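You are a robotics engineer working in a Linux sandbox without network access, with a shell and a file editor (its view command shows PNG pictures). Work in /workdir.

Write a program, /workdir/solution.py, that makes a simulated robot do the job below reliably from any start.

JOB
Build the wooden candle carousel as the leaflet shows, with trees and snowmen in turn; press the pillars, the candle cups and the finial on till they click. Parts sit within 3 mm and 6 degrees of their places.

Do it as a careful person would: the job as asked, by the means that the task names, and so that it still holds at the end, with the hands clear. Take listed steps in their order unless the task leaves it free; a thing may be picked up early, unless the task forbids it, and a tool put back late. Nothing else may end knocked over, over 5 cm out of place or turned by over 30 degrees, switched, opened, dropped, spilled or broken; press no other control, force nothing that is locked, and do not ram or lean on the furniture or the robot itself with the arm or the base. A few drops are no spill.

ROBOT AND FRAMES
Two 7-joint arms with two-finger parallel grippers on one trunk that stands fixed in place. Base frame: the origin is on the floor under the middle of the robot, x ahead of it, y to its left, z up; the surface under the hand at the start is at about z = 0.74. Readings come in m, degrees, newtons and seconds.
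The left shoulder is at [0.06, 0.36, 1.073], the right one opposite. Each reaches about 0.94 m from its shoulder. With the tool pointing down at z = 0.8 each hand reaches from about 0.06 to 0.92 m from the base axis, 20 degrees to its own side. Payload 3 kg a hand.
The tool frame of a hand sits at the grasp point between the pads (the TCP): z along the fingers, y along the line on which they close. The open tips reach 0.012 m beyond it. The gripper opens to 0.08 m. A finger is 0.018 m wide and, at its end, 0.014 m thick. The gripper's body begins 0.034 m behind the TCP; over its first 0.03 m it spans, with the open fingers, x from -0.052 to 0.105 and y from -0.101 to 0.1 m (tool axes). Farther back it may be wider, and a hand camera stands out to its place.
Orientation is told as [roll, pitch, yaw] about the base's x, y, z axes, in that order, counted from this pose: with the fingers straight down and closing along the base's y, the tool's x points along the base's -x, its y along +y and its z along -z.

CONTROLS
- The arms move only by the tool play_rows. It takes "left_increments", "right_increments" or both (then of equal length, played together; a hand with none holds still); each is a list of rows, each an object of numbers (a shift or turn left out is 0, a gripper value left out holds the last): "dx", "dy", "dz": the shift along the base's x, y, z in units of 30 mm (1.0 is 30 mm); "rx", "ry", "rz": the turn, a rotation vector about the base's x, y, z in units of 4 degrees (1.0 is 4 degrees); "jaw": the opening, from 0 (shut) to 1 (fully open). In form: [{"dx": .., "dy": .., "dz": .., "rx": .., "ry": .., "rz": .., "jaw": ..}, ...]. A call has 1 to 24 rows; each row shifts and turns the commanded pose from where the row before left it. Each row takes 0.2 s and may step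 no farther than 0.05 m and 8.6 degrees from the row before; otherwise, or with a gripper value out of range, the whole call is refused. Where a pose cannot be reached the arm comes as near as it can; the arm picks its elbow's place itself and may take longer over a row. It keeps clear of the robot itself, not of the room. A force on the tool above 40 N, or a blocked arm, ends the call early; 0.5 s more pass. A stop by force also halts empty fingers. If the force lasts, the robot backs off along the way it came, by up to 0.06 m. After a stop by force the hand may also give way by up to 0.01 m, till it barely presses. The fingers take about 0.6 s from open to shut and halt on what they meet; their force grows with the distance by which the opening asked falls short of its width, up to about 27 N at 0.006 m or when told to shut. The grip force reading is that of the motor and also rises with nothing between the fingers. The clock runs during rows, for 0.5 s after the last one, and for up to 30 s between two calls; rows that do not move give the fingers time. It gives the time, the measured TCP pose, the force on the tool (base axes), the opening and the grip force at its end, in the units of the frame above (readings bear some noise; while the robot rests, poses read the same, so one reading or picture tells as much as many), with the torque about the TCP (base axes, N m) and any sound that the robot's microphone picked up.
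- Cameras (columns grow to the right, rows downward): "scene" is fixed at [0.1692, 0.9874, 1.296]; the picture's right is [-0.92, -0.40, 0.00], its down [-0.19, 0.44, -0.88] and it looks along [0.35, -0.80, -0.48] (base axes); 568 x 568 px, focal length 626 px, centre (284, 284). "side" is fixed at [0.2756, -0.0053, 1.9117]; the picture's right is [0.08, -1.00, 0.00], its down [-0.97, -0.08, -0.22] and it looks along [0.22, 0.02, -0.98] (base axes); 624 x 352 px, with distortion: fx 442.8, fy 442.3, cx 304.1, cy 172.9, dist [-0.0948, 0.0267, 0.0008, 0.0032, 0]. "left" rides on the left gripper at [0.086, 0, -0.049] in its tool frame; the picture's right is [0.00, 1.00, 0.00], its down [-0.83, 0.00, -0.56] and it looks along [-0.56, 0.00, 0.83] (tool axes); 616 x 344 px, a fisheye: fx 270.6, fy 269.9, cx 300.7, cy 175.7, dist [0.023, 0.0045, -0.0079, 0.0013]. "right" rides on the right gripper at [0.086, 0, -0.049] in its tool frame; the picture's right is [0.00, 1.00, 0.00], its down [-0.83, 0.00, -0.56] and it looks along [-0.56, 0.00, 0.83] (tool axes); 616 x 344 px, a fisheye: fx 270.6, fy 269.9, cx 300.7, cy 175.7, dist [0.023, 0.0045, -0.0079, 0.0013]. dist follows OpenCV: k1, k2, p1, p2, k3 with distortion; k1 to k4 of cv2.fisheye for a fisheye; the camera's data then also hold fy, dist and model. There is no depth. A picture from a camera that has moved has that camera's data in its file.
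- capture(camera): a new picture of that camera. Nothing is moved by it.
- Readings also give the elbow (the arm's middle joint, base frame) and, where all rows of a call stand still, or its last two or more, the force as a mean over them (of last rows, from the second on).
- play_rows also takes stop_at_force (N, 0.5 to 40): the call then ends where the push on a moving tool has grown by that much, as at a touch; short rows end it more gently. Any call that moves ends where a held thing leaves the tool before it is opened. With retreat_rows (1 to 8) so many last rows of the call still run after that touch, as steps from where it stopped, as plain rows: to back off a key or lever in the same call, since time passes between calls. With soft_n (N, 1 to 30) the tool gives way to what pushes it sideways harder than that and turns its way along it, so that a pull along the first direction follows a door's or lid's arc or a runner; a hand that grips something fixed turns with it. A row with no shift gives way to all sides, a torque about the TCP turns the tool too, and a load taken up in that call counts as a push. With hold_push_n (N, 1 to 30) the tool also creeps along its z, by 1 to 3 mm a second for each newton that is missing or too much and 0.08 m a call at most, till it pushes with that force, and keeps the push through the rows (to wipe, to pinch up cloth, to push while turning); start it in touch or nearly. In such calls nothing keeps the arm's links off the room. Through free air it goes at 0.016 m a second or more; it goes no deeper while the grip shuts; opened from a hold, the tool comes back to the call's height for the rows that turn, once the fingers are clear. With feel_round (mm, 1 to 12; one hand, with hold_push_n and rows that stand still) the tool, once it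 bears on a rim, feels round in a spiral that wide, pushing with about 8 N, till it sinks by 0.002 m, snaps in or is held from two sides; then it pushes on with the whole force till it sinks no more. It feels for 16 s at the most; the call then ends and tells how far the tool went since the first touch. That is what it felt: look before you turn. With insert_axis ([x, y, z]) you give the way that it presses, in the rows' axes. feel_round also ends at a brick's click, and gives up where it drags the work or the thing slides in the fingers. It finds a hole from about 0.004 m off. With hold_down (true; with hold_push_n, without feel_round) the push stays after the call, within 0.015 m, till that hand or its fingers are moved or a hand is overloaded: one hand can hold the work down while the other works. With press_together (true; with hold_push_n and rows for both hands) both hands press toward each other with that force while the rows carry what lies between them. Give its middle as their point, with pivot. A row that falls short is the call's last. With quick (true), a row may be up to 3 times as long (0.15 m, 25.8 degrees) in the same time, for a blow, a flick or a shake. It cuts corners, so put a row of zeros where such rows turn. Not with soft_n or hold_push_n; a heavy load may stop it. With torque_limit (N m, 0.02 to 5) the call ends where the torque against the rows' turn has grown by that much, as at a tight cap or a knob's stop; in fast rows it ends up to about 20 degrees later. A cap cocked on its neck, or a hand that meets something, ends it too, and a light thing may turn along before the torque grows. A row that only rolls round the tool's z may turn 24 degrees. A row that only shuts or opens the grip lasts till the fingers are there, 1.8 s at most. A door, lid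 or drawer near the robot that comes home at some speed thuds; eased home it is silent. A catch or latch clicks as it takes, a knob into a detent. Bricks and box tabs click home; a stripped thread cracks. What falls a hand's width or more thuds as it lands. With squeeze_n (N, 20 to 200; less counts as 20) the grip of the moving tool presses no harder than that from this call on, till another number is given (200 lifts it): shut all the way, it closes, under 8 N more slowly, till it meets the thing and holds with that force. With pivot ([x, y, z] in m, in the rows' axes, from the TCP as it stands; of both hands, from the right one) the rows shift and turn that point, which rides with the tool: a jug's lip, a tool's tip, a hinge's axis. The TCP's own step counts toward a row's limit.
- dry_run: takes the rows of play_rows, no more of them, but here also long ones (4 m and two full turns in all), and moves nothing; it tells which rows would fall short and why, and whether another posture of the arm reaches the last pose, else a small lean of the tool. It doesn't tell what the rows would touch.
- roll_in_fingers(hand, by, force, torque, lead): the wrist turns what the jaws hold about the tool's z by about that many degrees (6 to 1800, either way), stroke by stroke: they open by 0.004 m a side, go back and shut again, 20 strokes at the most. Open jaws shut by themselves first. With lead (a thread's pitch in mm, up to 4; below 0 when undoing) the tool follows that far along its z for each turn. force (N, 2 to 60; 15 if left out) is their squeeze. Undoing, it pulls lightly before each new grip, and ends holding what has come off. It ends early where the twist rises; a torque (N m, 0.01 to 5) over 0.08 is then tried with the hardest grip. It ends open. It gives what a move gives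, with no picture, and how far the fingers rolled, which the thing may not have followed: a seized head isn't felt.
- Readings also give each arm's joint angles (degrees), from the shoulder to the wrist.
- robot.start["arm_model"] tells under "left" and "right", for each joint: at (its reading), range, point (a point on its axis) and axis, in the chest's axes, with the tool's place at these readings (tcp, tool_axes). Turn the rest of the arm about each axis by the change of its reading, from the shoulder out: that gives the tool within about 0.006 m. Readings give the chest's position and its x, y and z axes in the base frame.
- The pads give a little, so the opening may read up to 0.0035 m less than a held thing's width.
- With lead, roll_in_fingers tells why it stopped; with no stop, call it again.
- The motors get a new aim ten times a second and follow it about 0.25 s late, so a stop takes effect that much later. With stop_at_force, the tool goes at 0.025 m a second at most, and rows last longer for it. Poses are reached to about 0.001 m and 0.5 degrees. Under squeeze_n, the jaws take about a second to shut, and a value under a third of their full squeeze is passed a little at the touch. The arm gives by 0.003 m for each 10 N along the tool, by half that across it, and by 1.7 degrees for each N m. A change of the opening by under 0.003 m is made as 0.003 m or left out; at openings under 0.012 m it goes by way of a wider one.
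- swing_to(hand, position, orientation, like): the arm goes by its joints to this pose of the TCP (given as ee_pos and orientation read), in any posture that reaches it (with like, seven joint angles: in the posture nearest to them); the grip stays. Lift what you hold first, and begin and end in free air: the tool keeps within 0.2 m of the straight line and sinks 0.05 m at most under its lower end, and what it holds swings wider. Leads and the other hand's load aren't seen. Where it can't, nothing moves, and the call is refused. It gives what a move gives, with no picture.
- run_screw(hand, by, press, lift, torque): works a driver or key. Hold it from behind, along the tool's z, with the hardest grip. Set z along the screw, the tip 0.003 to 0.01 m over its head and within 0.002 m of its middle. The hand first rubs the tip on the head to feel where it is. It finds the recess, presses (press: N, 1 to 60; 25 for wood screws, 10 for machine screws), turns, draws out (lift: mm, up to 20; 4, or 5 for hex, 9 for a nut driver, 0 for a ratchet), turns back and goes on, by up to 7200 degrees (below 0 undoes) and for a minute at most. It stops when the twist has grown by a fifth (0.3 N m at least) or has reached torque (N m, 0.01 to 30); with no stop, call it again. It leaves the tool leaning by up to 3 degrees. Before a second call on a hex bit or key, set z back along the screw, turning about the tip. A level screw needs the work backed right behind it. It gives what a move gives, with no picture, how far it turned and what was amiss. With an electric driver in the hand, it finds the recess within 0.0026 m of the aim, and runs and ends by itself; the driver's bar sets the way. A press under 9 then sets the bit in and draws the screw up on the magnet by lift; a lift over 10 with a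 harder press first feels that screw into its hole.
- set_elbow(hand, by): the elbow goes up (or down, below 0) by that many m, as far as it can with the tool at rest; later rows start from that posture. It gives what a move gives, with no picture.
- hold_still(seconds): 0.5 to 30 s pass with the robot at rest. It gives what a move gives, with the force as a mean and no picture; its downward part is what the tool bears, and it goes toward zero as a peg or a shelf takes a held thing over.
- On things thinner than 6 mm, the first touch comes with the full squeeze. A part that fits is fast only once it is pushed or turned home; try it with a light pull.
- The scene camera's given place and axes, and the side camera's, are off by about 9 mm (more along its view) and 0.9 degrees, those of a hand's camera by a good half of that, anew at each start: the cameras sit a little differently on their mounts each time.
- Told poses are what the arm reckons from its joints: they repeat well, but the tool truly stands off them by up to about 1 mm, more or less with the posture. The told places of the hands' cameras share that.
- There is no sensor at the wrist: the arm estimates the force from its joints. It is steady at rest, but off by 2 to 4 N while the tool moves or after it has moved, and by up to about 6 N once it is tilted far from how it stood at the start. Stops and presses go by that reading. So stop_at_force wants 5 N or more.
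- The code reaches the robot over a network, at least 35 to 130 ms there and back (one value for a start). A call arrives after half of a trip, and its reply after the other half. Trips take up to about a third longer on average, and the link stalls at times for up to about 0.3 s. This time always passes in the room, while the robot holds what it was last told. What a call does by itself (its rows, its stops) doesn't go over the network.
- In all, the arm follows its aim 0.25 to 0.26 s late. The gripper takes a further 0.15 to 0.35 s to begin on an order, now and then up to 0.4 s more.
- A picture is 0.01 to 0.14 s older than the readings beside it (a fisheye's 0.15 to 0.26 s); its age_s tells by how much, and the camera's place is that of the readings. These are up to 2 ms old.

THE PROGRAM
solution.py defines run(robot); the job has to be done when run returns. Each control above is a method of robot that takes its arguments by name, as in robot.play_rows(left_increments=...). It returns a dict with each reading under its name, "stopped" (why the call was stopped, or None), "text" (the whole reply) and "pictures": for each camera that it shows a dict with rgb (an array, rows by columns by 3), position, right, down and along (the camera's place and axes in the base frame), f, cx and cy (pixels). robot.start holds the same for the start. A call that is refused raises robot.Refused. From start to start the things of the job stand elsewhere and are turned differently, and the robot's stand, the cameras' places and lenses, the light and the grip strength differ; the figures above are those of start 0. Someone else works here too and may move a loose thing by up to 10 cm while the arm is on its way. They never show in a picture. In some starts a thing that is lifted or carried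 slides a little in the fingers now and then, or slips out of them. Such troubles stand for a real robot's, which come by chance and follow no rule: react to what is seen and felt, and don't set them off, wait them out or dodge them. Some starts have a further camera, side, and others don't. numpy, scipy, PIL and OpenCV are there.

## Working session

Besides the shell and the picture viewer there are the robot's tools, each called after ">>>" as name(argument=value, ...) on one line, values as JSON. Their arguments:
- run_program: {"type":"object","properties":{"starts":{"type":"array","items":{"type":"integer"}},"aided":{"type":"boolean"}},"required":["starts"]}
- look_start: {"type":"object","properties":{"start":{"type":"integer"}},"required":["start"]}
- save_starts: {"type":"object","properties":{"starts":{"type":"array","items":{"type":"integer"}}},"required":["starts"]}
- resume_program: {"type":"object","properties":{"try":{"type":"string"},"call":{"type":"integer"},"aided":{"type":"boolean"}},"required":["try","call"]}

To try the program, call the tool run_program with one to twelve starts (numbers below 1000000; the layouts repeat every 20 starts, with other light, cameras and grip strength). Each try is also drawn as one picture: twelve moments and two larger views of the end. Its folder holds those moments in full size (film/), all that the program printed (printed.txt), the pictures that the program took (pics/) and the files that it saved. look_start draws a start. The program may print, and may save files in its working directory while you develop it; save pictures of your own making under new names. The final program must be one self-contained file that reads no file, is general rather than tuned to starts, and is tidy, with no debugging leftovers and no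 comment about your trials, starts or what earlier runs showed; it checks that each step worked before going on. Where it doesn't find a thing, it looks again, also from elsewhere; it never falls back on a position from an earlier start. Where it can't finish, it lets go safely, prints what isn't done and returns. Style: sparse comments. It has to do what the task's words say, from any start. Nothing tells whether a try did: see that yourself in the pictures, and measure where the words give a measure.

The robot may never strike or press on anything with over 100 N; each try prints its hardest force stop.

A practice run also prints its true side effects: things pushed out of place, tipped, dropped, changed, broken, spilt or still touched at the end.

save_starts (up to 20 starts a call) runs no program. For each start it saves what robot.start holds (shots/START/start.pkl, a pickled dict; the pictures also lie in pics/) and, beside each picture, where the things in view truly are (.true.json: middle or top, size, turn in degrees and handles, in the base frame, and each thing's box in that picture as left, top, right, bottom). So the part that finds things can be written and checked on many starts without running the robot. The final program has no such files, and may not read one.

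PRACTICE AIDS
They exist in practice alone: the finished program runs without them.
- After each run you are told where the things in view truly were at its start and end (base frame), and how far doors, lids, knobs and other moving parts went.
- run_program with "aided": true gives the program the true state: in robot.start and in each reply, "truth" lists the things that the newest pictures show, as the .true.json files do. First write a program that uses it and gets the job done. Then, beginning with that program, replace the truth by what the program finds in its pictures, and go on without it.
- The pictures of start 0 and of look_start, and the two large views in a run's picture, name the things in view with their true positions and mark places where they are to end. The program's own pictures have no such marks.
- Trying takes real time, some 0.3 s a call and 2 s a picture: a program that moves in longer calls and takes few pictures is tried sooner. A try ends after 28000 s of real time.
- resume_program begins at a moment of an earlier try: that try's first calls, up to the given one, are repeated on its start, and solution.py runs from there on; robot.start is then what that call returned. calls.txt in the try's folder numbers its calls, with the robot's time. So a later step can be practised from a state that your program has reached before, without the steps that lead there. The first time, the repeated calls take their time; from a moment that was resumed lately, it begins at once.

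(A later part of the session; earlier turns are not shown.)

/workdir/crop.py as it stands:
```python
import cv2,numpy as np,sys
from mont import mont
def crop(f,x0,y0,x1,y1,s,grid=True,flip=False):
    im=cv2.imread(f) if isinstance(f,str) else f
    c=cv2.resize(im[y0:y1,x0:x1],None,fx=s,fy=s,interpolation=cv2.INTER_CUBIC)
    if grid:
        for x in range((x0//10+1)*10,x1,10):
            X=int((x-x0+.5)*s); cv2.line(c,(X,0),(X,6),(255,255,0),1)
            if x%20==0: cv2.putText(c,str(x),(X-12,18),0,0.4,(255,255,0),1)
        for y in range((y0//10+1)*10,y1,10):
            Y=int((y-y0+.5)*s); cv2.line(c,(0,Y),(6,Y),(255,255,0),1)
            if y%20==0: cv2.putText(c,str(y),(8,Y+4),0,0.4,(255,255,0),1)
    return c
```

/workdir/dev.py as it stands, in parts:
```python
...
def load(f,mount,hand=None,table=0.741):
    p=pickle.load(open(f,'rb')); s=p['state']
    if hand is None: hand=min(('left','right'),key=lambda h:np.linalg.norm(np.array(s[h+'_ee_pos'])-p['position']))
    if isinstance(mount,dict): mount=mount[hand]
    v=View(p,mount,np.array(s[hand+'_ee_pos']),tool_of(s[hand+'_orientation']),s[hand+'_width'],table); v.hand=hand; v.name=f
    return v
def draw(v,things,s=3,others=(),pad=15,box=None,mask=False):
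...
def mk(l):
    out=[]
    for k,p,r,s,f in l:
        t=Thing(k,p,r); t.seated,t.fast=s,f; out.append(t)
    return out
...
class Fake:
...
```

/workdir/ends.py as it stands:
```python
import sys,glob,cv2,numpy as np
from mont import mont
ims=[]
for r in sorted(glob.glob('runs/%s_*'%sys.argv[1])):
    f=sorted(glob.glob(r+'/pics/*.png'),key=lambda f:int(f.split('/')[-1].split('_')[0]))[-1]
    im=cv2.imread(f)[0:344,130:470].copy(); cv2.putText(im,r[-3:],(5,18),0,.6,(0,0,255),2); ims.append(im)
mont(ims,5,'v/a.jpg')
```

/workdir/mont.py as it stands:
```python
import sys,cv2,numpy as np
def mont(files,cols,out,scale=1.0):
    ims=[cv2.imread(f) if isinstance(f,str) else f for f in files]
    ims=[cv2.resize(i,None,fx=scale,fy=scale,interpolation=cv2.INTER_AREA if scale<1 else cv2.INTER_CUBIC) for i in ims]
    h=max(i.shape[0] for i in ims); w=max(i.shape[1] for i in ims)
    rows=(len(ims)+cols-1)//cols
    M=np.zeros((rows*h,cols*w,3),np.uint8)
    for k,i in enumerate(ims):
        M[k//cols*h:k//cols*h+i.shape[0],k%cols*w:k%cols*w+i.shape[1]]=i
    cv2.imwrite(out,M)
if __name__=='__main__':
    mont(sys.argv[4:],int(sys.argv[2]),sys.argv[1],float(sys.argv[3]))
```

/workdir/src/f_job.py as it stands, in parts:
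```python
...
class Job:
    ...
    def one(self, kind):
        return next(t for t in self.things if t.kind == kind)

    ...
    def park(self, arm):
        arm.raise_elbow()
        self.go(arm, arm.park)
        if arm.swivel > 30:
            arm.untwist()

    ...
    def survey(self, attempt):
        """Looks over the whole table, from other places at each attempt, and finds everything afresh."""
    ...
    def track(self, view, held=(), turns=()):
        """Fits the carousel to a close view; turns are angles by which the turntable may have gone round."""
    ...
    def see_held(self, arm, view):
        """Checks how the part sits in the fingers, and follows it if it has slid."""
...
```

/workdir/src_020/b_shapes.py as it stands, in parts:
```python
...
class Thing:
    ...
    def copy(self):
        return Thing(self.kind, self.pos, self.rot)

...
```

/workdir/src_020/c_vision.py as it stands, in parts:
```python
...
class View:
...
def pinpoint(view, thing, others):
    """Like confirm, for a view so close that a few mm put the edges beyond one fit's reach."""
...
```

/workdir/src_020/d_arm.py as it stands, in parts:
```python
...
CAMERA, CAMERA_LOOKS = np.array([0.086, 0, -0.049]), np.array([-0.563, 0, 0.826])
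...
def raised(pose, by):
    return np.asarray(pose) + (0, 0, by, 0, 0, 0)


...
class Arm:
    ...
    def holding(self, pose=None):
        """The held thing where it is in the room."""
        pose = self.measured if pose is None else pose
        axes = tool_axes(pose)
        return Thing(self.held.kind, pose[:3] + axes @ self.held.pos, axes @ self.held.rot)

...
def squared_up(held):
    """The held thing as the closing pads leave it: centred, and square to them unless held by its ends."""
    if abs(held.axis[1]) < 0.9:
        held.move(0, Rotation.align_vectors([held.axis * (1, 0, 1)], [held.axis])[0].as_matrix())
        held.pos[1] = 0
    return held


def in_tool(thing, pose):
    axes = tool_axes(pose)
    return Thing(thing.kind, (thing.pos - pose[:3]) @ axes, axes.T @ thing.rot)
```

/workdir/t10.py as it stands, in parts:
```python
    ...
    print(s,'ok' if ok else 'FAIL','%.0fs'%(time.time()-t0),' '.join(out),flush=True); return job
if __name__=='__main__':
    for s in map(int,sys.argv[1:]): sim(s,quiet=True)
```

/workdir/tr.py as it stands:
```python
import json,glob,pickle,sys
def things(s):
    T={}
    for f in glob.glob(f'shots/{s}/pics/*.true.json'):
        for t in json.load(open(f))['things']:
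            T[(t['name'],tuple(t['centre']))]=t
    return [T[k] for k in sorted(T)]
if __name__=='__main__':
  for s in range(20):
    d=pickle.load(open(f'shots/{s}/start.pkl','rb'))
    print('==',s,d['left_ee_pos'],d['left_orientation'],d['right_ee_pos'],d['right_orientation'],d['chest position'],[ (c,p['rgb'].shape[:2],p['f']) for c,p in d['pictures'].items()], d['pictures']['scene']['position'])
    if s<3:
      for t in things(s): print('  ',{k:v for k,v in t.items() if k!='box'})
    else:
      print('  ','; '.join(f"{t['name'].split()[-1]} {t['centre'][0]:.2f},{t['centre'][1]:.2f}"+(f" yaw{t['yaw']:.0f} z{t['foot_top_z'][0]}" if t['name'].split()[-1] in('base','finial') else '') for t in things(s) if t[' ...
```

```bash
cd /workdir; python3 ends.py 020; cp v/a.jpg v/b.jpg; ls runs/020_start412/pics/*.png | sed 's/.*\///;s/.png//' | sort -n | tr '\n' ' '; echo; awk '{printf "%s:%s:%s ", $1,$2,substr($4,1,4)}' runs/020_start412/calls.txt | cut -c1-4200 | tail -c 2700
```

```text
000_left 000_right 000_scene 000_side 009_right 012_right 014_right 017_right 019_right 027_left 032_left 037_left 040_left 043_left 053_right 056_right 059_right 064_right 069_right 079_left 081_left 085_left 089_left 094_left 100_left 104_left 107_left 112_left 118_left 121_left 123_left 127_left 134_left 139_left 143_left 145_left 190_left 194_left 199_left 203_left 207_left 215_right 217_right 219_right 221_right 223_right 226_right 228_right 230_right 232_right 234_right 242_left 246_left 249_left 253_left 257_left 259_left 261_left 263_left 266_left 272_right 275_right 279_right 284_right 287_right 292_right 295_right 300_right 304_right 307_right 313_left 317_left 322_left 325_left 327_left 334_right 336_right 339_right 343_right 352_left 357_left 360_left 362_left 368_left 374_right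 379_right 382_right 384_right 390_right 398_left 403_left 406_left 408_left 413_left 416_left 422_left 431_right 436_right 440_right 442_right 447_right 450_right 457_right 468_left 473_left 484_left 489_left 493_left 495_left 500_left 508_right 513_right 515_right 517_right 524_right 532_left 538_left 542_left 544_left 551_left 559_right 564_right 566_right 569_right 576_right 580_right 585_right 587_right 589_right 596_right 606_left 611_left 614_left 616_left 624_left 632_right 637_right 642_right 644_right 651_right 656_right 661_right 663_right 665_right 673_right 681_left 690_left 692_left 694_left 696_left 698_left 705_right 707_right 709_right 711_right 713_right 721_left 726_left 732_left 734_left 741_left 748_right 753_right 757_right 759_right 798_right 800_right 802_right 804_right 807_right 814_left 819_left 823_left 827_left 831_left 837_right 841_right 845_right 848_right 853_right 859_right 861_right 863_right 868_right 879_left 884_left 888_left 890_left 895_left 906_right 911_right 914_right 916_right 921_right 930_left 935_left 937_left 939_left 944_left 947_left 952_left 957_left 959_left 966_left 971_left 976_left 982_left 984_left 986_left 988_left 991_left 997_right 1001_right 1005_right 1010_right 1014_right 1022_left 1027_left 1029_left 1031_left 1037_left 1041_left 1046_left 1048_left 1050_left 1058_left 
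7.8:play 112:259.7:play 113:260.9:play 114:262.6:play 115:262.7:capt 116:266.5:play 117:267.3:set_ 118:267.4:capt 119:269.9:play 120:270.0:capt 121:271.3:play 122:274.7:play 123:275.7:play 124:277.8:play 125:278.7:play 126:281.0:play 127:281.9:play 128:284.2:play 129:285.1:play 130:287.9:play 131:288.9:play 132:291.1:play 133:292.1:play 134:294.2:play 135:295.2:play 136:297.5:play 137:298.4:play 138:300.8:play 139:301.7:play 140:304.0:play 141:305.0:play 142:307.6:play 143:308.5:play 144:311.2:play 145:312.1:play 146:315.1:play 147:316.1:play 148:318.0:play 149:319.3:set_ 150:323.9:play 151:325.0:set_ 152:328.0:play 153:329.2:play 154:331.3:play 155:332.3:play 156:333.0:play 157:333.9:set_ 158:339.2:play 159:340.2:play 160:341.0:set_ 161:341.1:capt 162:342.0:set_ 163:345.6:play 164:346.4:set_ 165:346.5:capt 166:347.5:set_ 167:351.0:play 168:351.9:set_ 169:351.9:capt 170:352.9:set_ 171:356.1:play 172:356.9:set_ 173:356.9:capt 174:357.9:set_ 175:361.1:play 176:361.9:set_ 177:362.0:capt 178:362.9:set_ 179:366.7:play 180:367.9:set_ 181:369.8:swin 182:370.6:set_ 183:373.6:play 184:373.6:capt 185:377.3:play 186:377.4:capt 187:381.0:play 188:381.1:capt 189:384.4:play 190:384.4:capt 191:387.7:play 192:387.8:capt 193:398.7:play 194:398.7:capt 195:401.8:play 196:401.9:capt 197:404.9:play 198:405.0:capt 199:408.2:play 200:408.3:capt 201:411.6:play 202:411.6:capt 203:423.6:play 204:425.2:play 205:426.0:set_ 206:431.4:play 207:433.3:play 208:434.2:set_ 209:434.2:capt 210:435.2:set_ 211:439.3:play 212:440.2:set_ 213:440.2:capt 214:441.2:set_ 215:445.2:play 216:445.2:capt 217:449.5:play 218:450.3:set_ 219:450.4:capt 220:452.5:set_ 221:457.9:play 222:461.2:play 223:461.3:capt 224:464.9:play 225:465.0:capt 226:468.7:play 227:468.7:capt 228:471.8:play 229:471.8:capt 230:474.9:play 231:474.9:capt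 232:480.5:play 233:481.3:set_ 234:482.2:set_ 235:487.6:play 236:488.3:play 237:488.3:capt 238:492.0:play 239:492.9:set_ 240:492.9:capt 241:493.9:set_ 242:497.4:play 243:498.3:set_ 244:498.3:capt 245:499.2:set_ 246:502.8:play 247:503.9:set_ 248:503.9:capt 249:505.2:set_ 250:508.8:play 251:508.9:capt 252:510.9:play 253:512.5:play 254:517.9:play 255:519.6:play 256:519.7:capt 257:523.3:play 258:524.1:set_ 259:524.2:capt 260:525.1:set_ 261:528.7:play 262:529.5:set_ 263:529.6:capt 264:530.5:set_ 265:533.7:play 266:534.5:set_ 267:534.6:capt 268:535.5:set_ 269:538.7:play 270:538.7:capt 271:543.4:play 272:545.2:set_ 273:546.0:set_ 274:548.0:play 275:548.8:set_ 276:548.9:capt 277:549.8:set_ 278:553.4:play 279:554.2:set_ 280:554.3:capt 281:555.2:set_ 282:558.8:play 283:559.6:set_ 284:559.7:capt 285:560.6:set_ 286:563.8:play 287:563.8:capt 288:567.1:play 289:567.1:capt 290:592.4:play 291:5
```

View /workdir/v/b.jpg

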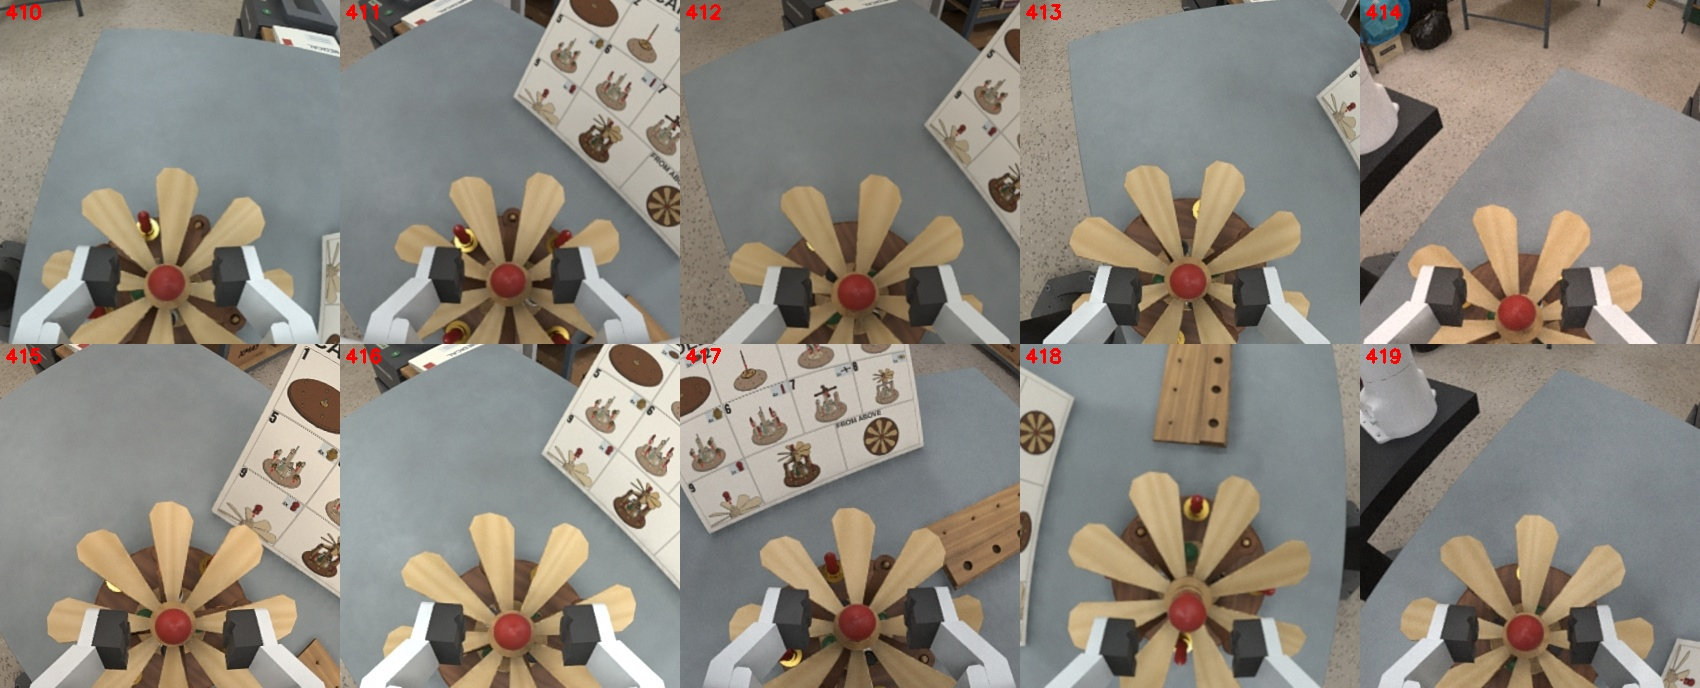

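View /workdir/runs/020_start412/film.png

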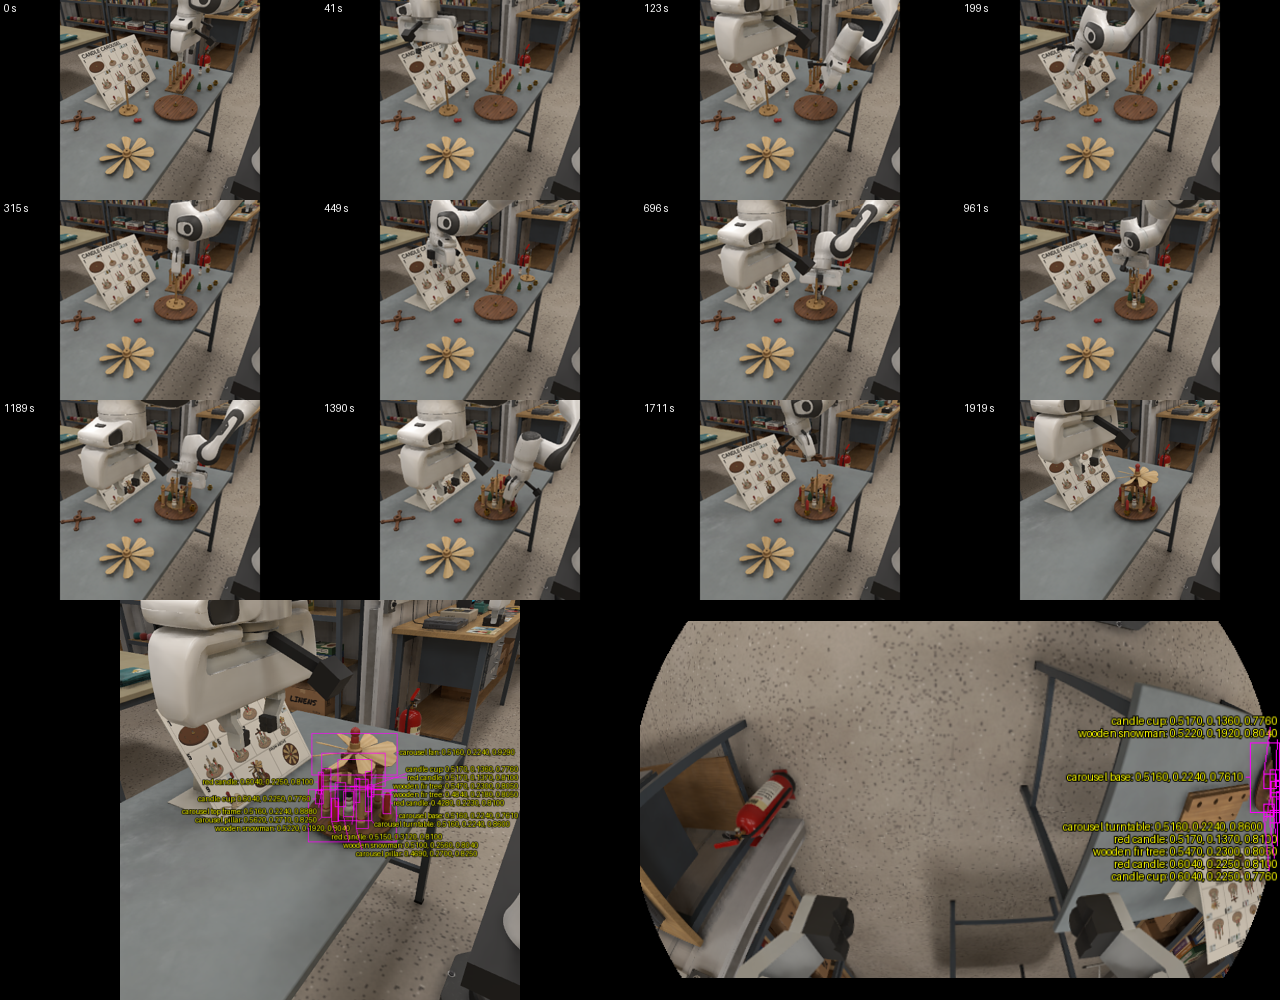

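```bash
cd /workdir; cat > pz.py <<'EOF'
import sys,glob,cv2,os,json
from mont import mont
ims=[]; box=eval(os.environ.get('BOX','(170,60,430,344)')); s=float(os.environ.get('S',1.6))
for n in sys.argv[2:]:
    r=sys.argv[1]
    if ':' in n: r,n=n.split(':')
    f=glob.glob('runs/%s*/pics/%03d_*.png'%(r,int(n)))[0]; j=json.load(open(f[:-3]+'json')); print(n,j['position'],j['along'])
    im=cv2.resize(cv2.imread(f)[box[1]:box[3],box[0]:box[2]],None,fx=s,fy=s,interpolation=cv2.INTER_CUBIC); cv2.putText(im,n,(5,18),0,.6,(0,0,255),2); ims.append(im)
mont(ims,4,'v/a.jpg')
EOF
python3 pz.py 020_start412 134 139 143 145 748 753 757 759
```

```text
134 [0.7856, 0.3956, 1.0197] [-0.5137, -0.2287, -0.827]
139 [0.7834, 0.3945, 0.9781] [-0.5137, -0.2292, -0.8269]
143 [0.5945, 0.2632, 1.0425] [-0.5136, -0.2282, -0.8271]
145 [0.5939, 0.2605, 1.0076] [-0.5134, -0.23, -0.8267]
748 [0.5157, -0.0078, 0.8937] [0.5434, -0.3937, -0.7415]
753 [0.518, -0.0077, 0.8544] [0.5436, -0.394, -0.7411]
757 [0.3343, 0.2251, 0.9164] [0.6718, 0.0016, -0.7408]
759 [0.3366, 0.2245, 0.8809] [0.6772, 0.0044, -0.7358]
```

View /workdir/v/a.jpg

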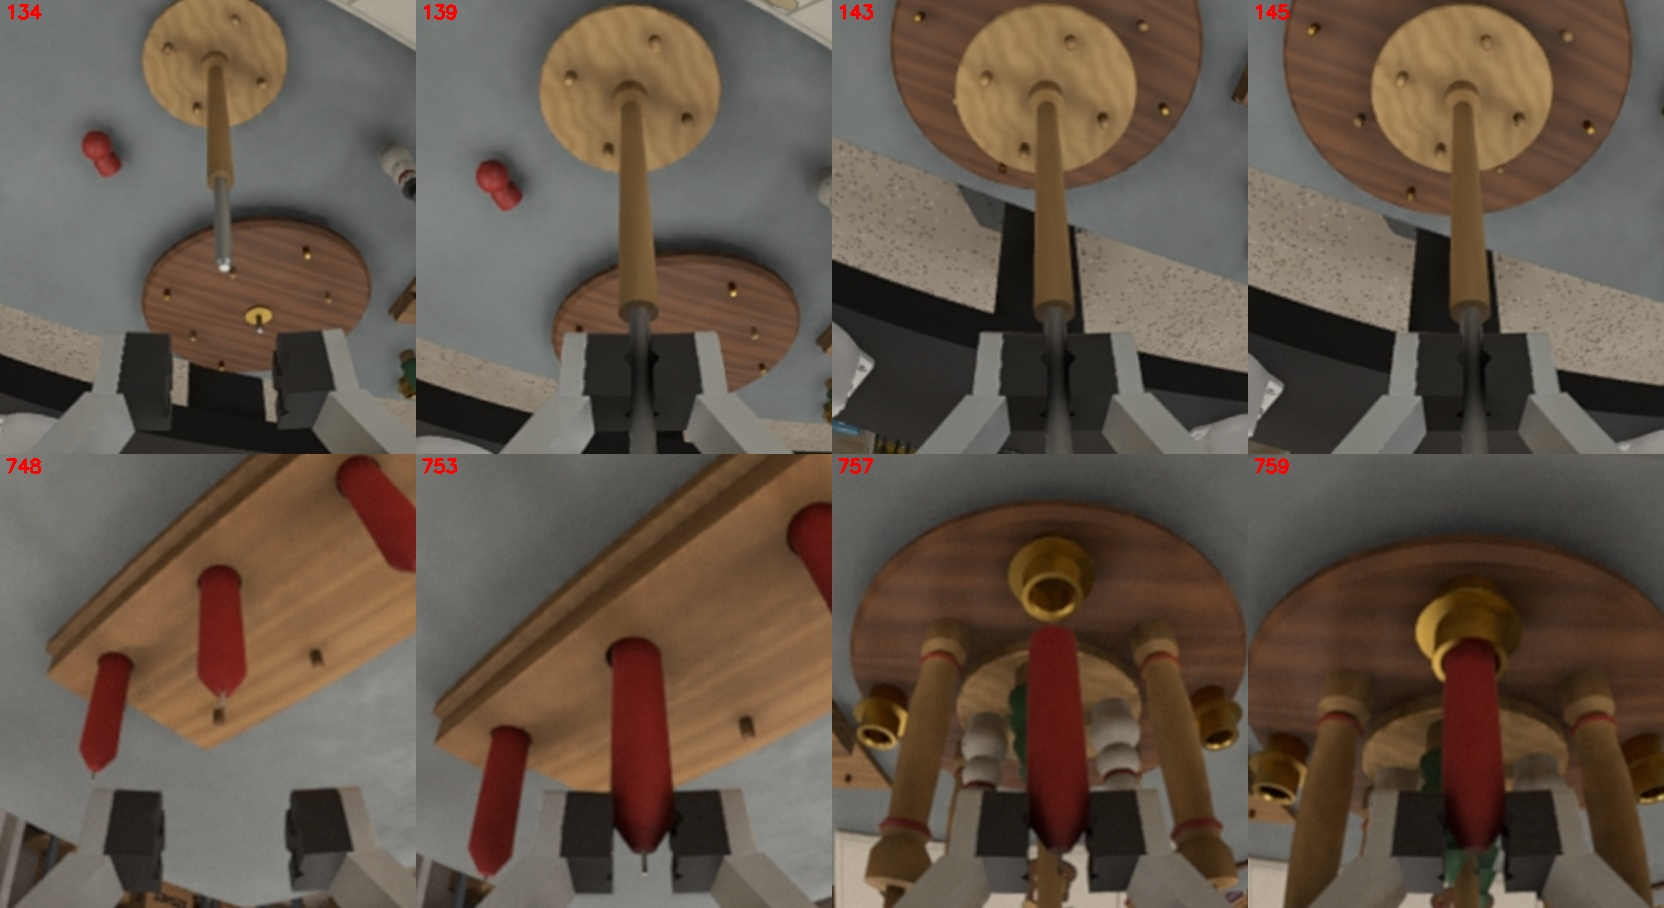

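```bash
cd /workdir; cat > rp.py <<'EOF'
from dev import *
def pics(run): return sorted([f for f in glob.glob(f'runs/{run}*/pics/*.png') if not f.split('/')[-1].startswith('000')],key=lambda f:int(f.split('/')[-1].split('_')[0]))
def pview(f,job,width):
    j=json.load(open(f[:-3]+'json')); j['rgb']=cv2.imread(f)[...,::-1].copy()
    M=np.array([(0,1,0),(-0.826,0,-0.563),CAMERA_LOOKS]); u,_,vt=np.linalg.svd(np.array([j['right'],j['down'],j['along']]).T@M); tool=u@vt
    arm=job.arms['right' in f.split('/')[-1]]
    tcp=np.array(j['position'])-tool@CAMERA
    v=View(j,arm.mount,tcp,tool,width,job.table); v.pose=np.r_[tcp,Rotation.from_matrix(tool*(-1,1,-1)).as_euler('xyz',degrees=True)]; v.arm=arm
    return v
def pn(run,n): return glob.glob(f'runs/{run}*/pics/{n:03d}_*.png')[0]
def replay(run,first='right'):
    job=Job(Fake(0)); fs=iter(pics(run)); W=[0.08]
    job.arms[first=='left'].pose=job.arms[first=='left'].park.copy()
    def go(arm,pose,jaw=None,pace=0): arm.pose=pose; W[0]=jaw or W[0]
    job.go=job.travel=go; job.make_way=lambda a:0
    def look(arm):
        f=next(fs); assert arm.side in f.split('/')[-1],f
        return pview(f,job,W[0])
    job.look=look; job.make_sure=lambda:0
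    job.survey(0); return job
def save(job,f): pickle.dump(([(t.kind,t.pos,t.rot,t.seated,t.fast) for t in job.things],job.table,[a.mount.error for a in job.arms]),open(f,'wb'))
def restore(f):
    th,table,es=pickle.load(open(f,'rb')); job=Job(Fake(0)); job.things=mk(th); job.table=table
    for a,e in zip(job.arms,es): a.mount.error=e; a.mount.known=True
    return job
if __name__=='__main__':
    run=sys.argv[1]; job=replay(run,'left' if 'left' in pics(run)[0] else 'right'); save(job,'job_%s.pkl'%run[-3:])
EOF
python3 rp.py 020_start412 | cut -c1-230; grep -h "calibrate" runs/015_start212/log.txt
```

```text
0.0 place_camera right 0.75 <base 517.9 228.1 743.1 tip0.0 2.6> [-2.91 1.22 7.56 -3.08 2.51 0.79]
0.0 place_camera left 0.93 <base 514.2 226.8 743.5 tip0.0 2.8> [-3.53 -0.42 0.30 -0.32 -7.85 -1.01]
0.0 found base [0.70 <base 514.2 226.8 743.3 tip0.0 2.8>]
0.0 turn 0.00 [0.73 0.69] <base 514.3 226.8 743.4 tip0.0 2.8>
0.0 found leaflet [0.72 <leaflet 775.8 201.8 742.4 tip0.0 0.5>]
0.0 found rack [0.41 <rack 618.5 -28.2 743.0 tip0.0 7.7>]
0.0 found turntable [0.70 <turntable 706.1 359.2 742.8 tip0.0 2.8>]
0.0 found fan [0.89 <fan 522.5 592.3 742.4 tip0.0 41.7>]
0.0 found frame [0.78 <frame 858.1 539.0 741.5 tip0.0 44.1>]
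0.0 found pillar [0.59 <pillar 636.7 63.6 750.5 tip0.0 0.0> 0.59 <pillar 653.6 -54.1 750.4 tip0.0 0.0> 0.59 <pillar 661.8 -113.3 750.2 tip0.0 0.0> 0.54 <pillar 645.0 4.8 750.9 tip0.0 0.0>]
0.0 found cup [0.64 <cup 535.2 -278.3 742.0 tip0.0 0.0> 0.63 <cup 711.6 -265.2 741.7 tip0.0 0.0> 0.62 <cup 429.9 -123.0 742.0 tip0.0 0.0> 0.61 <cup 438.6 -49.4 741.7 tip0.0 0.0>]
0.0 found candle [0.63 <candle 598.6 -122.2 749.4 tip0.0 0.0> 0.60 <candle 590.1 -63.2 750.2 tip0.0 0.0> 0.59 <candle 571.5 55.1 749.8 tip0.0 0.0> 0.59 <candle 581.8 -3.7 749.6 tip0.0 0.0>]
0.0 found tree [0.68 <tree 862.0 -151.8 742.6 tip0.0 0.0> 0.51 <tree 487.9 -2.1 743.2 tip3.2 -85.3>]
0.0 found snowman [0.59 <snowman 699.7 206.6 742.1 tip0.0 0.0> 0.56 <snowman 772.4 393.3 774.4 tip120.3 -78.2>]
0.0 found finial [0.85 <finial 601.6 395.8 751.2 tip84.1 44.3>]
0.0 calibrate right 10 0.85 <base 516.4 227.5 742.7 tip0.0 2.7 S> [-3.25 0.84 6.92 -4.41 2.95 2.44]
0.0 calibrate left 10 0.92 <base 514.7 226.6 741.9 tip0.0 2.8 S> [-4.04 -0.35 1.91 -1.36 -8.38 0.36]
0.0 turn 0.00 [0.81 0.79] <base 514.9 226.7 742.3 tip0.0 2.9>
0.0 found leaflet [0.80 <leaflet 776.0 202.3 741.8 tip0.0 0.7>]
0.0 found rack [0.44 <rack 616.9 -28.3 742.2 tip0.0 7.9>]
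0.0 found turntable [0.79 <turntable 706.3 359.2 741.5 tip0.0 2.8>]
0.0 found fan [0.91 <fan 522.4 591.9 741.2 tip0.0 41.7>]
0.0 found frame [0.78 <frame 857.6 539.0 740.5 tip0.0 44.2>]
0.0 found pillar [0.70 <pillar 635.9 64.2 749.0 tip0.0 0.0> 0.68 <pillar 661.3 -113.6 749.0 tip0.0 0.0> 0.67 <pillar 652.8 -54.3 749.4 tip0.0 0.0> 0.63 <pillar 644.2 5.0 749.6 tip0.0 0.0>]
0.0 found cup [0.77 <cup 437.3 -50.1 742.4 tip0.0 0.0> 0.74 <cup 428.8 -123.5 742.2 tip0.0 0.0> 0.73 <cup 534.4 -279.1 741.9 tip0.0 0.0> 0.70 <cup 711.1 -265.5 741.5 tip0.0 0.0>]
0.0 found candle [0.81 <candle 597.7 -122.7 748.1 tip0.0 0.0> 0.78 <candle 572.4 55.4 748.6 tip0.0 0.0> 0.78 <candle 589.1 -63.2 748.6 tip0.0 0.0> 0.78 <candle 581.0 -3.7 748.5 tip0.0 0.0>]
0.0 found tree [0.72 <tree 862.1 -151.7 742.1 tip0.0 0.0> 0.64 <tree 486.3 -3.6 742.0 tip0.0 0.0>]
0.0 found snowman [0.65 <snowman 699.8 207.0 742.1 tip0.0 0.0> 0.50 <snowman 561.4 -205.8 742.3 tip0.0 0.0>]
0.0 found finial [0.89 <finial 601.3 395.8 750.5 tip85.2 43.2>]
128.3 calibrate right 10 0.90 <base 516.8 228.2 741.8 tip0.0 2.9 S> [1.61 5.08 -7.40 -2.99 -0.74 -1.26]
168.3 calibrate left 10 0.91 <base 516.9 226.9 742.1 tip0.0 2.9 S> [-0.14 -0.40 12.93 -7.48 5.08 -7.30]
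```

```bash
cd /workdir; cat > t31.py <<'EOF'
from rp import *
run='020_start412'; job=restore('job_412.pkl'); arm=job.arms[0]
sn=min([t for t in job.things if t.kind=='snowman'],key=lambda t:-t.pos[0]); job.things.remove(sn)
part=job.one('turntable'); v=pview(pn(run,134),job,0.024); print(pinpoint(v,part,[]),fmt(part)); job.things.remove(part)
v=pview(pn(run,139),job,0.0044); pose=raised(v.pose,-0.02); print(fmt(pose))
arm.held=squared_up(in_tool(part,pose)); arm.gripped=0.0044; ims=[]
for n in (139,143,145):
    v=pview(pn(run,n),job,0.0044); arm.pose=v.pose; arm.reading=dict(left_ee_pos=v.pose[:3],left_orientation=v.pose[3:],left_width=0.0044)
    job.see_held(arm,v); print(fmt(v.pose),fmt(arm.holding()))
    if n>139: job.track(v,[arm.holding()])
    ims.append(draw(v,[arm.holding(),job.things[0]],3,box=(170,20,430,300)))
mont(ims,3,'v/a.jpg')
EOF
python3 t31.py; grep -h -A9 "move cost.*<turntable" runs/01[56]*/log.txt | grep -c held;  grep -h "pushed turntable" runs/01[1-6]*/log.txt | cut -d' ' -f2- | tr '\n' ';'
```

```text
0.8179036248970607 <turntable 705.3 358.6 739.7 tip0.0 2.9>
[705.0 359.3 909.0|-0.2 0.1 -155.7]
0.0 held turntable 0.86 [0.16 0.01 0.34]
[705.0 359.3 929.0|-0.2 0.1 -155.7] <turntable 704.6 359.6 760.0 tip0.2 3.0>
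0.0 held turntable 0.91 [-0.08 0.01 0.16]
[516.1 228.0 993.4|-0.2 0.1 -155.7] <turntable 515.8 228.6 824.5 tip0.2 3.4>
0.0 track 0.87 <base 514.8 226.4 741.9 tip0.0 2.9 S>
0.0 held turntable 0.90 [-0.12 -0.03 0.19]
[515.3 225.6 958.5|0.2 0.0 -156.2] <turntable 515.6 225.0 789.9 tip0.2 3.1>
0.0 track 0.89 <base 514.5 226.2 741.8 tip0.0 2.9 S>
2
pushed turntable 0 0 [0.52 0.37 0.55];pushed turntable 0 0 [-0.09 0.17 -0.62];pushed turntable 0 0 [0.38 -0.16 -0.16];pushed turntable 0 0 [-0.41 -0.02 -0.09];pushed turntable 0 0 [0.23 -0.21 -0.42];pushed turntable 0 0 [-0.46 -0.06 -0.28];pushed turntable 0 0 [-0.33 0.02 -0.51];pushed turntable 0 0 [-0.10 0.16 -0.60];pushed turntable 0 0 [-0.01 -0.06 -0.33];pushed turntable 0 0 [-0.12 -0.46 0.23];pushed turntable 0 0 [0.79 -0.11 -0.87];pushed turntable 0 0 [0.65 0.18 -0.68];pushed turntable 0 0 [0.01 -0.12 -0.40];pushed turntable 0 0 [-0.35 -0.05 -0.64];pushed turntable 0 0 [0.35 0.36 -0.20];pushed turntable 0 0 [-0.23 -0.07 -0.33];pushed turntable 0 0 [-0.01 0.36 -0.65];pushed turntable 0 0 [0.18 0.05 -1.01];pushed turntable 0 0 [0.12 0.27 -0.68];pushed turntable 0 0 [-0.20 -0.04 -0.39];pushed turntable 0 0 [-0.25 0.21 -0.35];pushed turntable 0 0 [0.25 -0.19 -0.39];pushed turntable 0 0 [-0.16 -0.50 -0.40];pushed turntable 0 0 [-0.01 0.28 -0.45];pushed turntable 0 0 [-0.38 0.32 -0.14];pushed turntable 0 0 [0.31 -0.45 -0.02];pushed turntable 0 0 [-0.09 -0.20 -0.71];pushed turntable 0 0 [0.16 0.22 0.10];pushed turntable 0 0 [0.35 -0.72 -0.43];pushed turntable 0 0 [0.17 -0.16 -0.43];pushed turntable 0 0 [0.13 0.10 0.05];
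```

View /workdir/v/a.jpg

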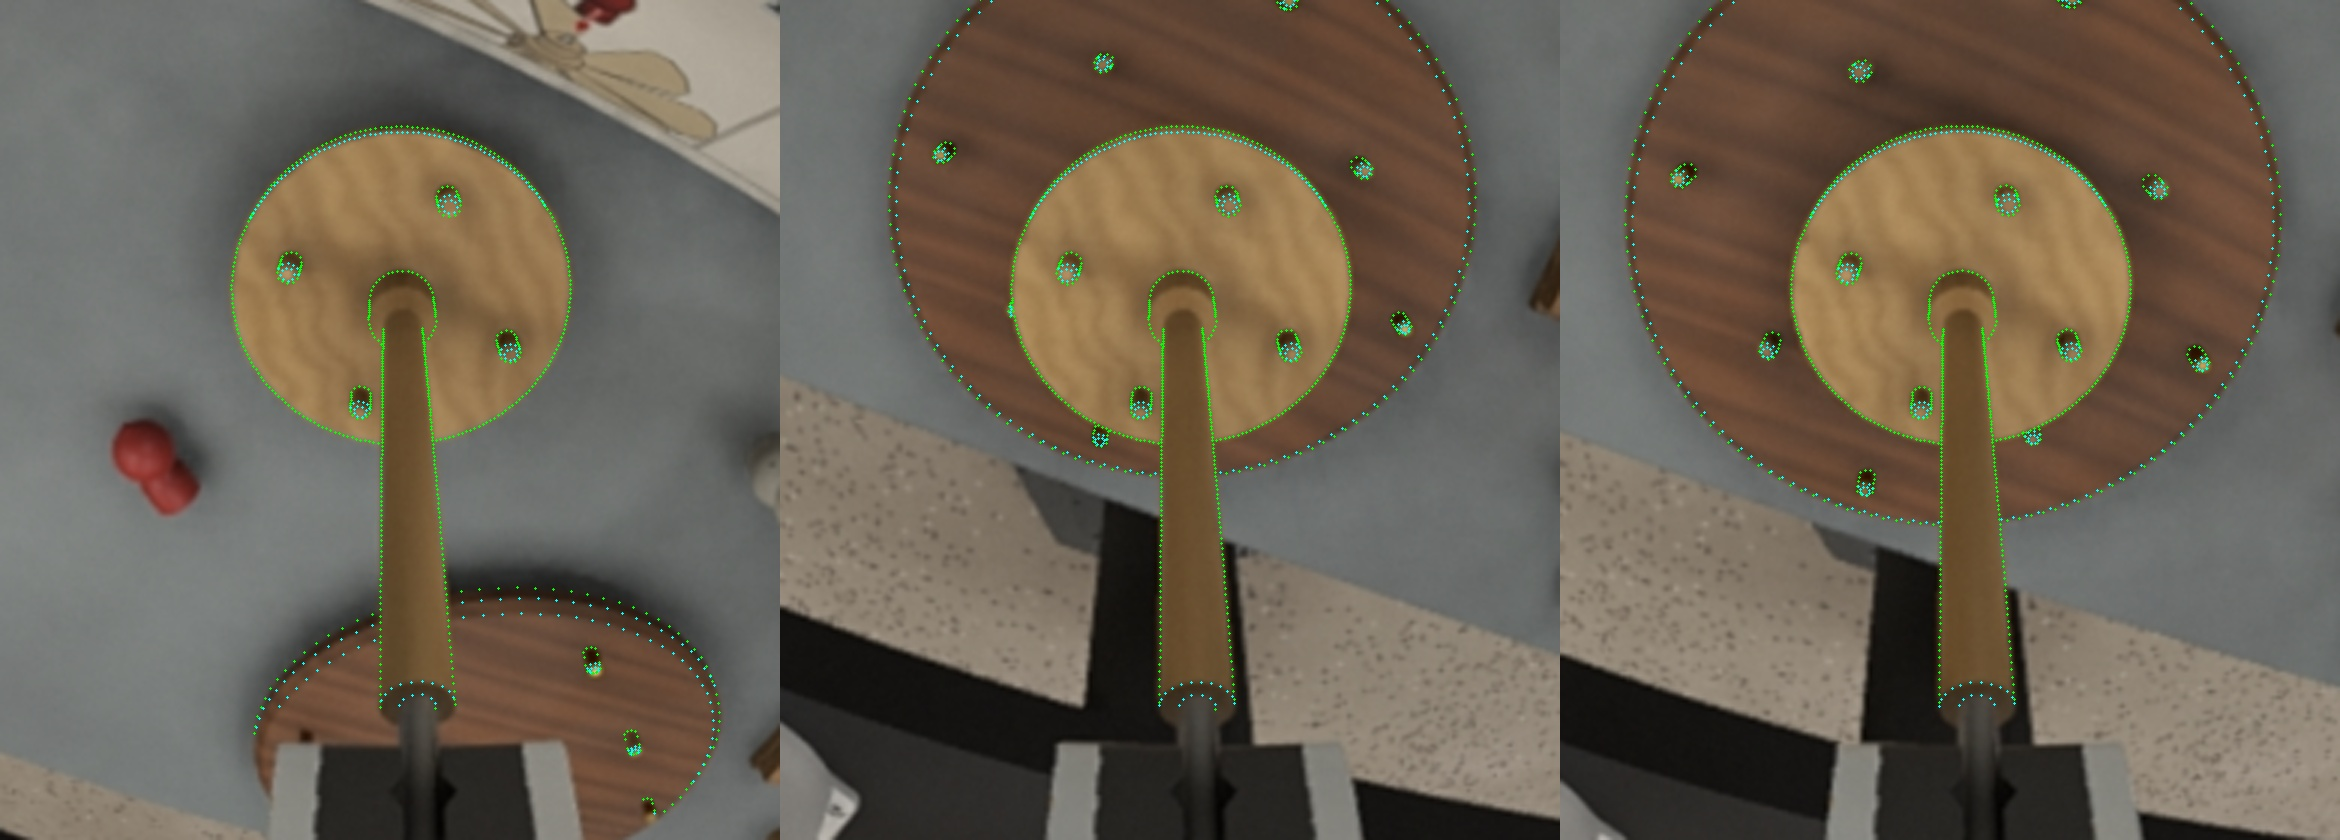

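```bash
cd /workdir; cat > probe.py <<'EOF'
def run(robot):
    for side in ('left', 'right'):
        print(side, [robot.start[side + k] for k in ('_ee_pos', '_orientation', '_ft_force', '_torque', '_width')])
    print(robot.start['stopped'], robot.start['text'][:500])
    robot.capture(camera='left'); robot.capture(camera='right'); robot.capture(camera='scene')
EOF
cp probe.py solution.py
```

```text
(no output)
```

>>> resume_program(try="020_start412", call=122)

```text
start 412: the program ran to its end; ended at 275 s after 3 calls; force stops 0; side effects: car turntable is still touched; picture: runs/021_start412/film.png
truly, at the start (base frame, m): carousel base middle [0.517, 0.226, 0.761], turned 93.0 degrees; carousel turntable middle [0.708, 0.359, 0.835], turned -87.0 degrees; wooden snowman middle [0.701, 0.207, 0.77], turned 162.0 degrees; red candle middle [0.573, 0.055, 0.779], turned -82.0 degrees; wooden fir tree middle [0.863, -0.153, 0.771], turned -84.0 degrees; red candle middle [0.582, -0.004, 0.779], turned -82.0 degrees; wooden snowman middle [0.562, -0.207, 0.77], turned -104.0 degrees; red candle middle [0.59, -0.064, 0.779], turned -82.0 degrees; wooden fir tree middle [0.487, -0.005, 0.771], turned 12.0 degrees; red candle middle [0.598, -0.123, 0.779], turned -82.0 degrees; carousel top frame middle [0.859, 0.539, 0.751], turned -91.0 degrees; carousel fan middle [0.524, 0.592, 0.757], turned -93.0 degrees; carousel pillar middle [0.637, 0.064, 0.81], turned -82.0 degrees; candle cup middle [0.535, -0.281, 0.754], turned 127.0 degrees; carousel pillar middle [0.645, 0.004, 0.81], turned -82.0 degrees; candle cup middle [0.43, -0.125, 0.754], turned -14.0 degrees
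truly, at the end (base frame, m): carousel base middle [0.517, 0.226, 0.761], turned 93.0 degrees; carousel turntable middle [0.517, 0.227, 0.86], turned -83.0 degrees; wooden snowman middle [0.701, 0.207, 0.77], turned 162.0 degrees; red candle middle [0.573, 0.055, 0.779], turned -82.0 degrees; wooden fir tree middle [0.863, -0.153, 0.771], turned -84.0 degrees; red candle middle [0.582, -0.004, 0.779], turned -82.0 degrees; wooden snowman middle [0.562, -0.207, 0.77], turned -104.0 degrees; red candle middle [0.59, -0.064, 0.779], turned -82.0 degrees; wooden fir tree middle [0.487, -0.005, 0.771], turned 12.0 degrees; red candle middle [0.598, -0.123, 0.779], turned -82.0 degrees; carousel top frame middle [0.859, 0.539, 0.751], turned -91.0 degrees; carousel fan middle [0.524, 0.592, 0.757], turned -93.0 degrees; carousel pillar middle [0.637, 0.064, 0.81], turned -82.0 degrees; candle cup middle [0.535, -0.281, 0.754], turned 127.0 degrees; carousel pillar middle [0.645, 0.004, 0.81], turned -82.0 degrees; candle cup middle [0.43, -0.125, 0.754], turned -14.0 degrees
left [[0.5153, 0.2267, 0.9419], [0.2, 0.1, -156.3], [-0.3, -0.4, 0.6], [0.13, -0.01, 0.24], 0.0045]
right [[0.4207, -0.6602, 1.0994], [-0.1, -0.1, 0.1], [-0.1, -0.3, -0.6], [0.16, -0.11, 0.1], 0.06]
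stopped in row 15 (left hand): the force on the tool changed by as much as was asked; the commanded pose now lies on the row's line, as far along as the tool got time_s: 274.7
left_ee_pos: [0.5153, 0.2267, 0.9419]
left_orientation: [0.2, 0.1, -156.3]
left_ft_force: [-0.3, -0.4, 0.6]
left_torque: [0.13, -0.01, 0.24]
left_width: 0.0045
left_grip_force: 26.0
left_joint angles: [2.2, -1.1, 14.1, 141.3, 0.6, 39.6, -140.5]
left_elbow: [0.1328, 0.3369, 1.391]
right_ee_pos: [0.4207, -0.6602, 1.0994]
right_orientation: [-0.1, -0.1, 0.1]
right_ft_force: [-0.1, -0.3, -0.6]
right_torque: [0.16, -0.11, 0.1]
right_width: 0.06
right_grip_force: 0.1
right_joint angles:
```

>>> resume_program(try="020_start412", call=130)

```text
start 412: the program ran to its end; ended at 288 s after 3 calls; force stops 0; side effects: car turntable is still touched; picture: runs/022_start412/film.png
truly, at the start (base frame, m): carousel base middle [0.517, 0.226, 0.761], turned 93.0 degrees; carousel turntable middle [0.708, 0.359, 0.835], turned -87.0 degrees; wooden snowman middle [0.701, 0.207, 0.77], turned 162.0 degrees; red candle middle [0.573, 0.055, 0.779], turned -82.0 degrees; wooden fir tree middle [0.863, -0.153, 0.771], turned -84.0 degrees; red candle middle [0.582, -0.004, 0.779], turned -82.0 degrees; wooden snowman middle [0.562, -0.207, 0.77], turned -104.0 degrees; red candle middle [0.59, -0.064, 0.779], turned -82.0 degrees; wooden fir tree middle [0.487, -0.005, 0.771], turned 12.0 degrees; red candle middle [0.598, -0.123, 0.779], turned -82.0 degrees; carousel top frame middle [0.859, 0.539, 0.751], turned -91.0 degrees; carousel fan middle [0.524, 0.592, 0.757], turned -93.0 degrees; carousel pillar middle [0.637, 0.064, 0.81], turned -82.0 degrees; candle cup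 middle [0.535, -0.281, 0.754], turned 127.0 degrees; carousel pillar middle [0.645, 0.004, 0.81], turned -82.0 degrees; candle cup middle [0.43, -0.125, 0.754], turned -14.0 degrees
truly, at the end (base frame, m): carousel base middle [0.517, 0.226, 0.761], turned 93.0 degrees; carousel turntable middle [0.518, 0.227, 0.861], turned -81.0 degrees; wooden snowman middle [0.701, 0.207, 0.77], turned 162.0 degrees; red candle middle [0.573, 0.055, 0.779], turned -82.0 degrees; wooden fir tree middle [0.863, -0.153, 0.771], turned -84.0 degrees; red candle middle [0.582, -0.004, 0.779], turned -82.0 degrees; wooden snowman middle [0.562, -0.207, 0.77], turned -104.0 degrees; red candle middle [0.59, -0.064, 0.779], turned -82.0 degrees; wooden fir tree middle [0.487, -0.005, 0.771], turned 12.0 degrees; red candle middle [0.598, -0.123, 0.779], turned -82.0 degrees; carousel top frame middle [0.859, 0.539, 0.751], turned -91.0 degrees; carousel fan middle [0.524, 0.592, 0.757], turned -93.0 degrees; carousel pillar middle [0.637, 0.064, 0.81], turned -82.0 degrees; candle cup middle [0.535, -0.281, 0.754], turned 127.0 degrees; carousel pillar middle [0.645, 0.004, 0.81], turned -82.0 degrees; candle cup middle [0.43, -0.125, 0.754], turned -14.0 degrees
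left [[0.5167, 0.2278, 0.9329], [0.0, 0.5, -155.9], [-0.7, -1.4, 1.7], [0.16, -0.1, 0.17], 0.0045]
right [[0.4207, -0.6602, 1.0994], [-0.1, -0.1, 0.1], [-0.5, -0.1, -0.2], [-0.04, -0.12, 0.03], 0.06]
stopped in row 10 (left hand): the force on the tool changed by as much as was asked; the commanded pose now lies on the row's line, as far along as the tool got time_s: 288.2
left_ee_pos: [0.5167, 0.2278, 0.9329]
left_orientation: [0.0, 0.5, -155.9]
left_ft_force: [-0.7, -1.4, 1.7]
left_torque: [0.16, -0.1, 0.17]
left_width: 0.0045
left_grip_force: 26.0
left_joint angles: [2.3, 0.1, 13.9, 141.5, -0.6, 38.0, -139.2]
left_elbow: [0.1398, 0.3369, 1.389]
right_ee_pos: [0.4207, -0.6602, 1.0994]
right_orientation: [-0.1, -0.1, 0.1]
right_ft_force: [-0.5, -0.1, -0.2]
right_torque: [-0.04, -0.12, 0.03]
right_width: 0.06
right_grip_force: 0.1
right_joint angles:
```

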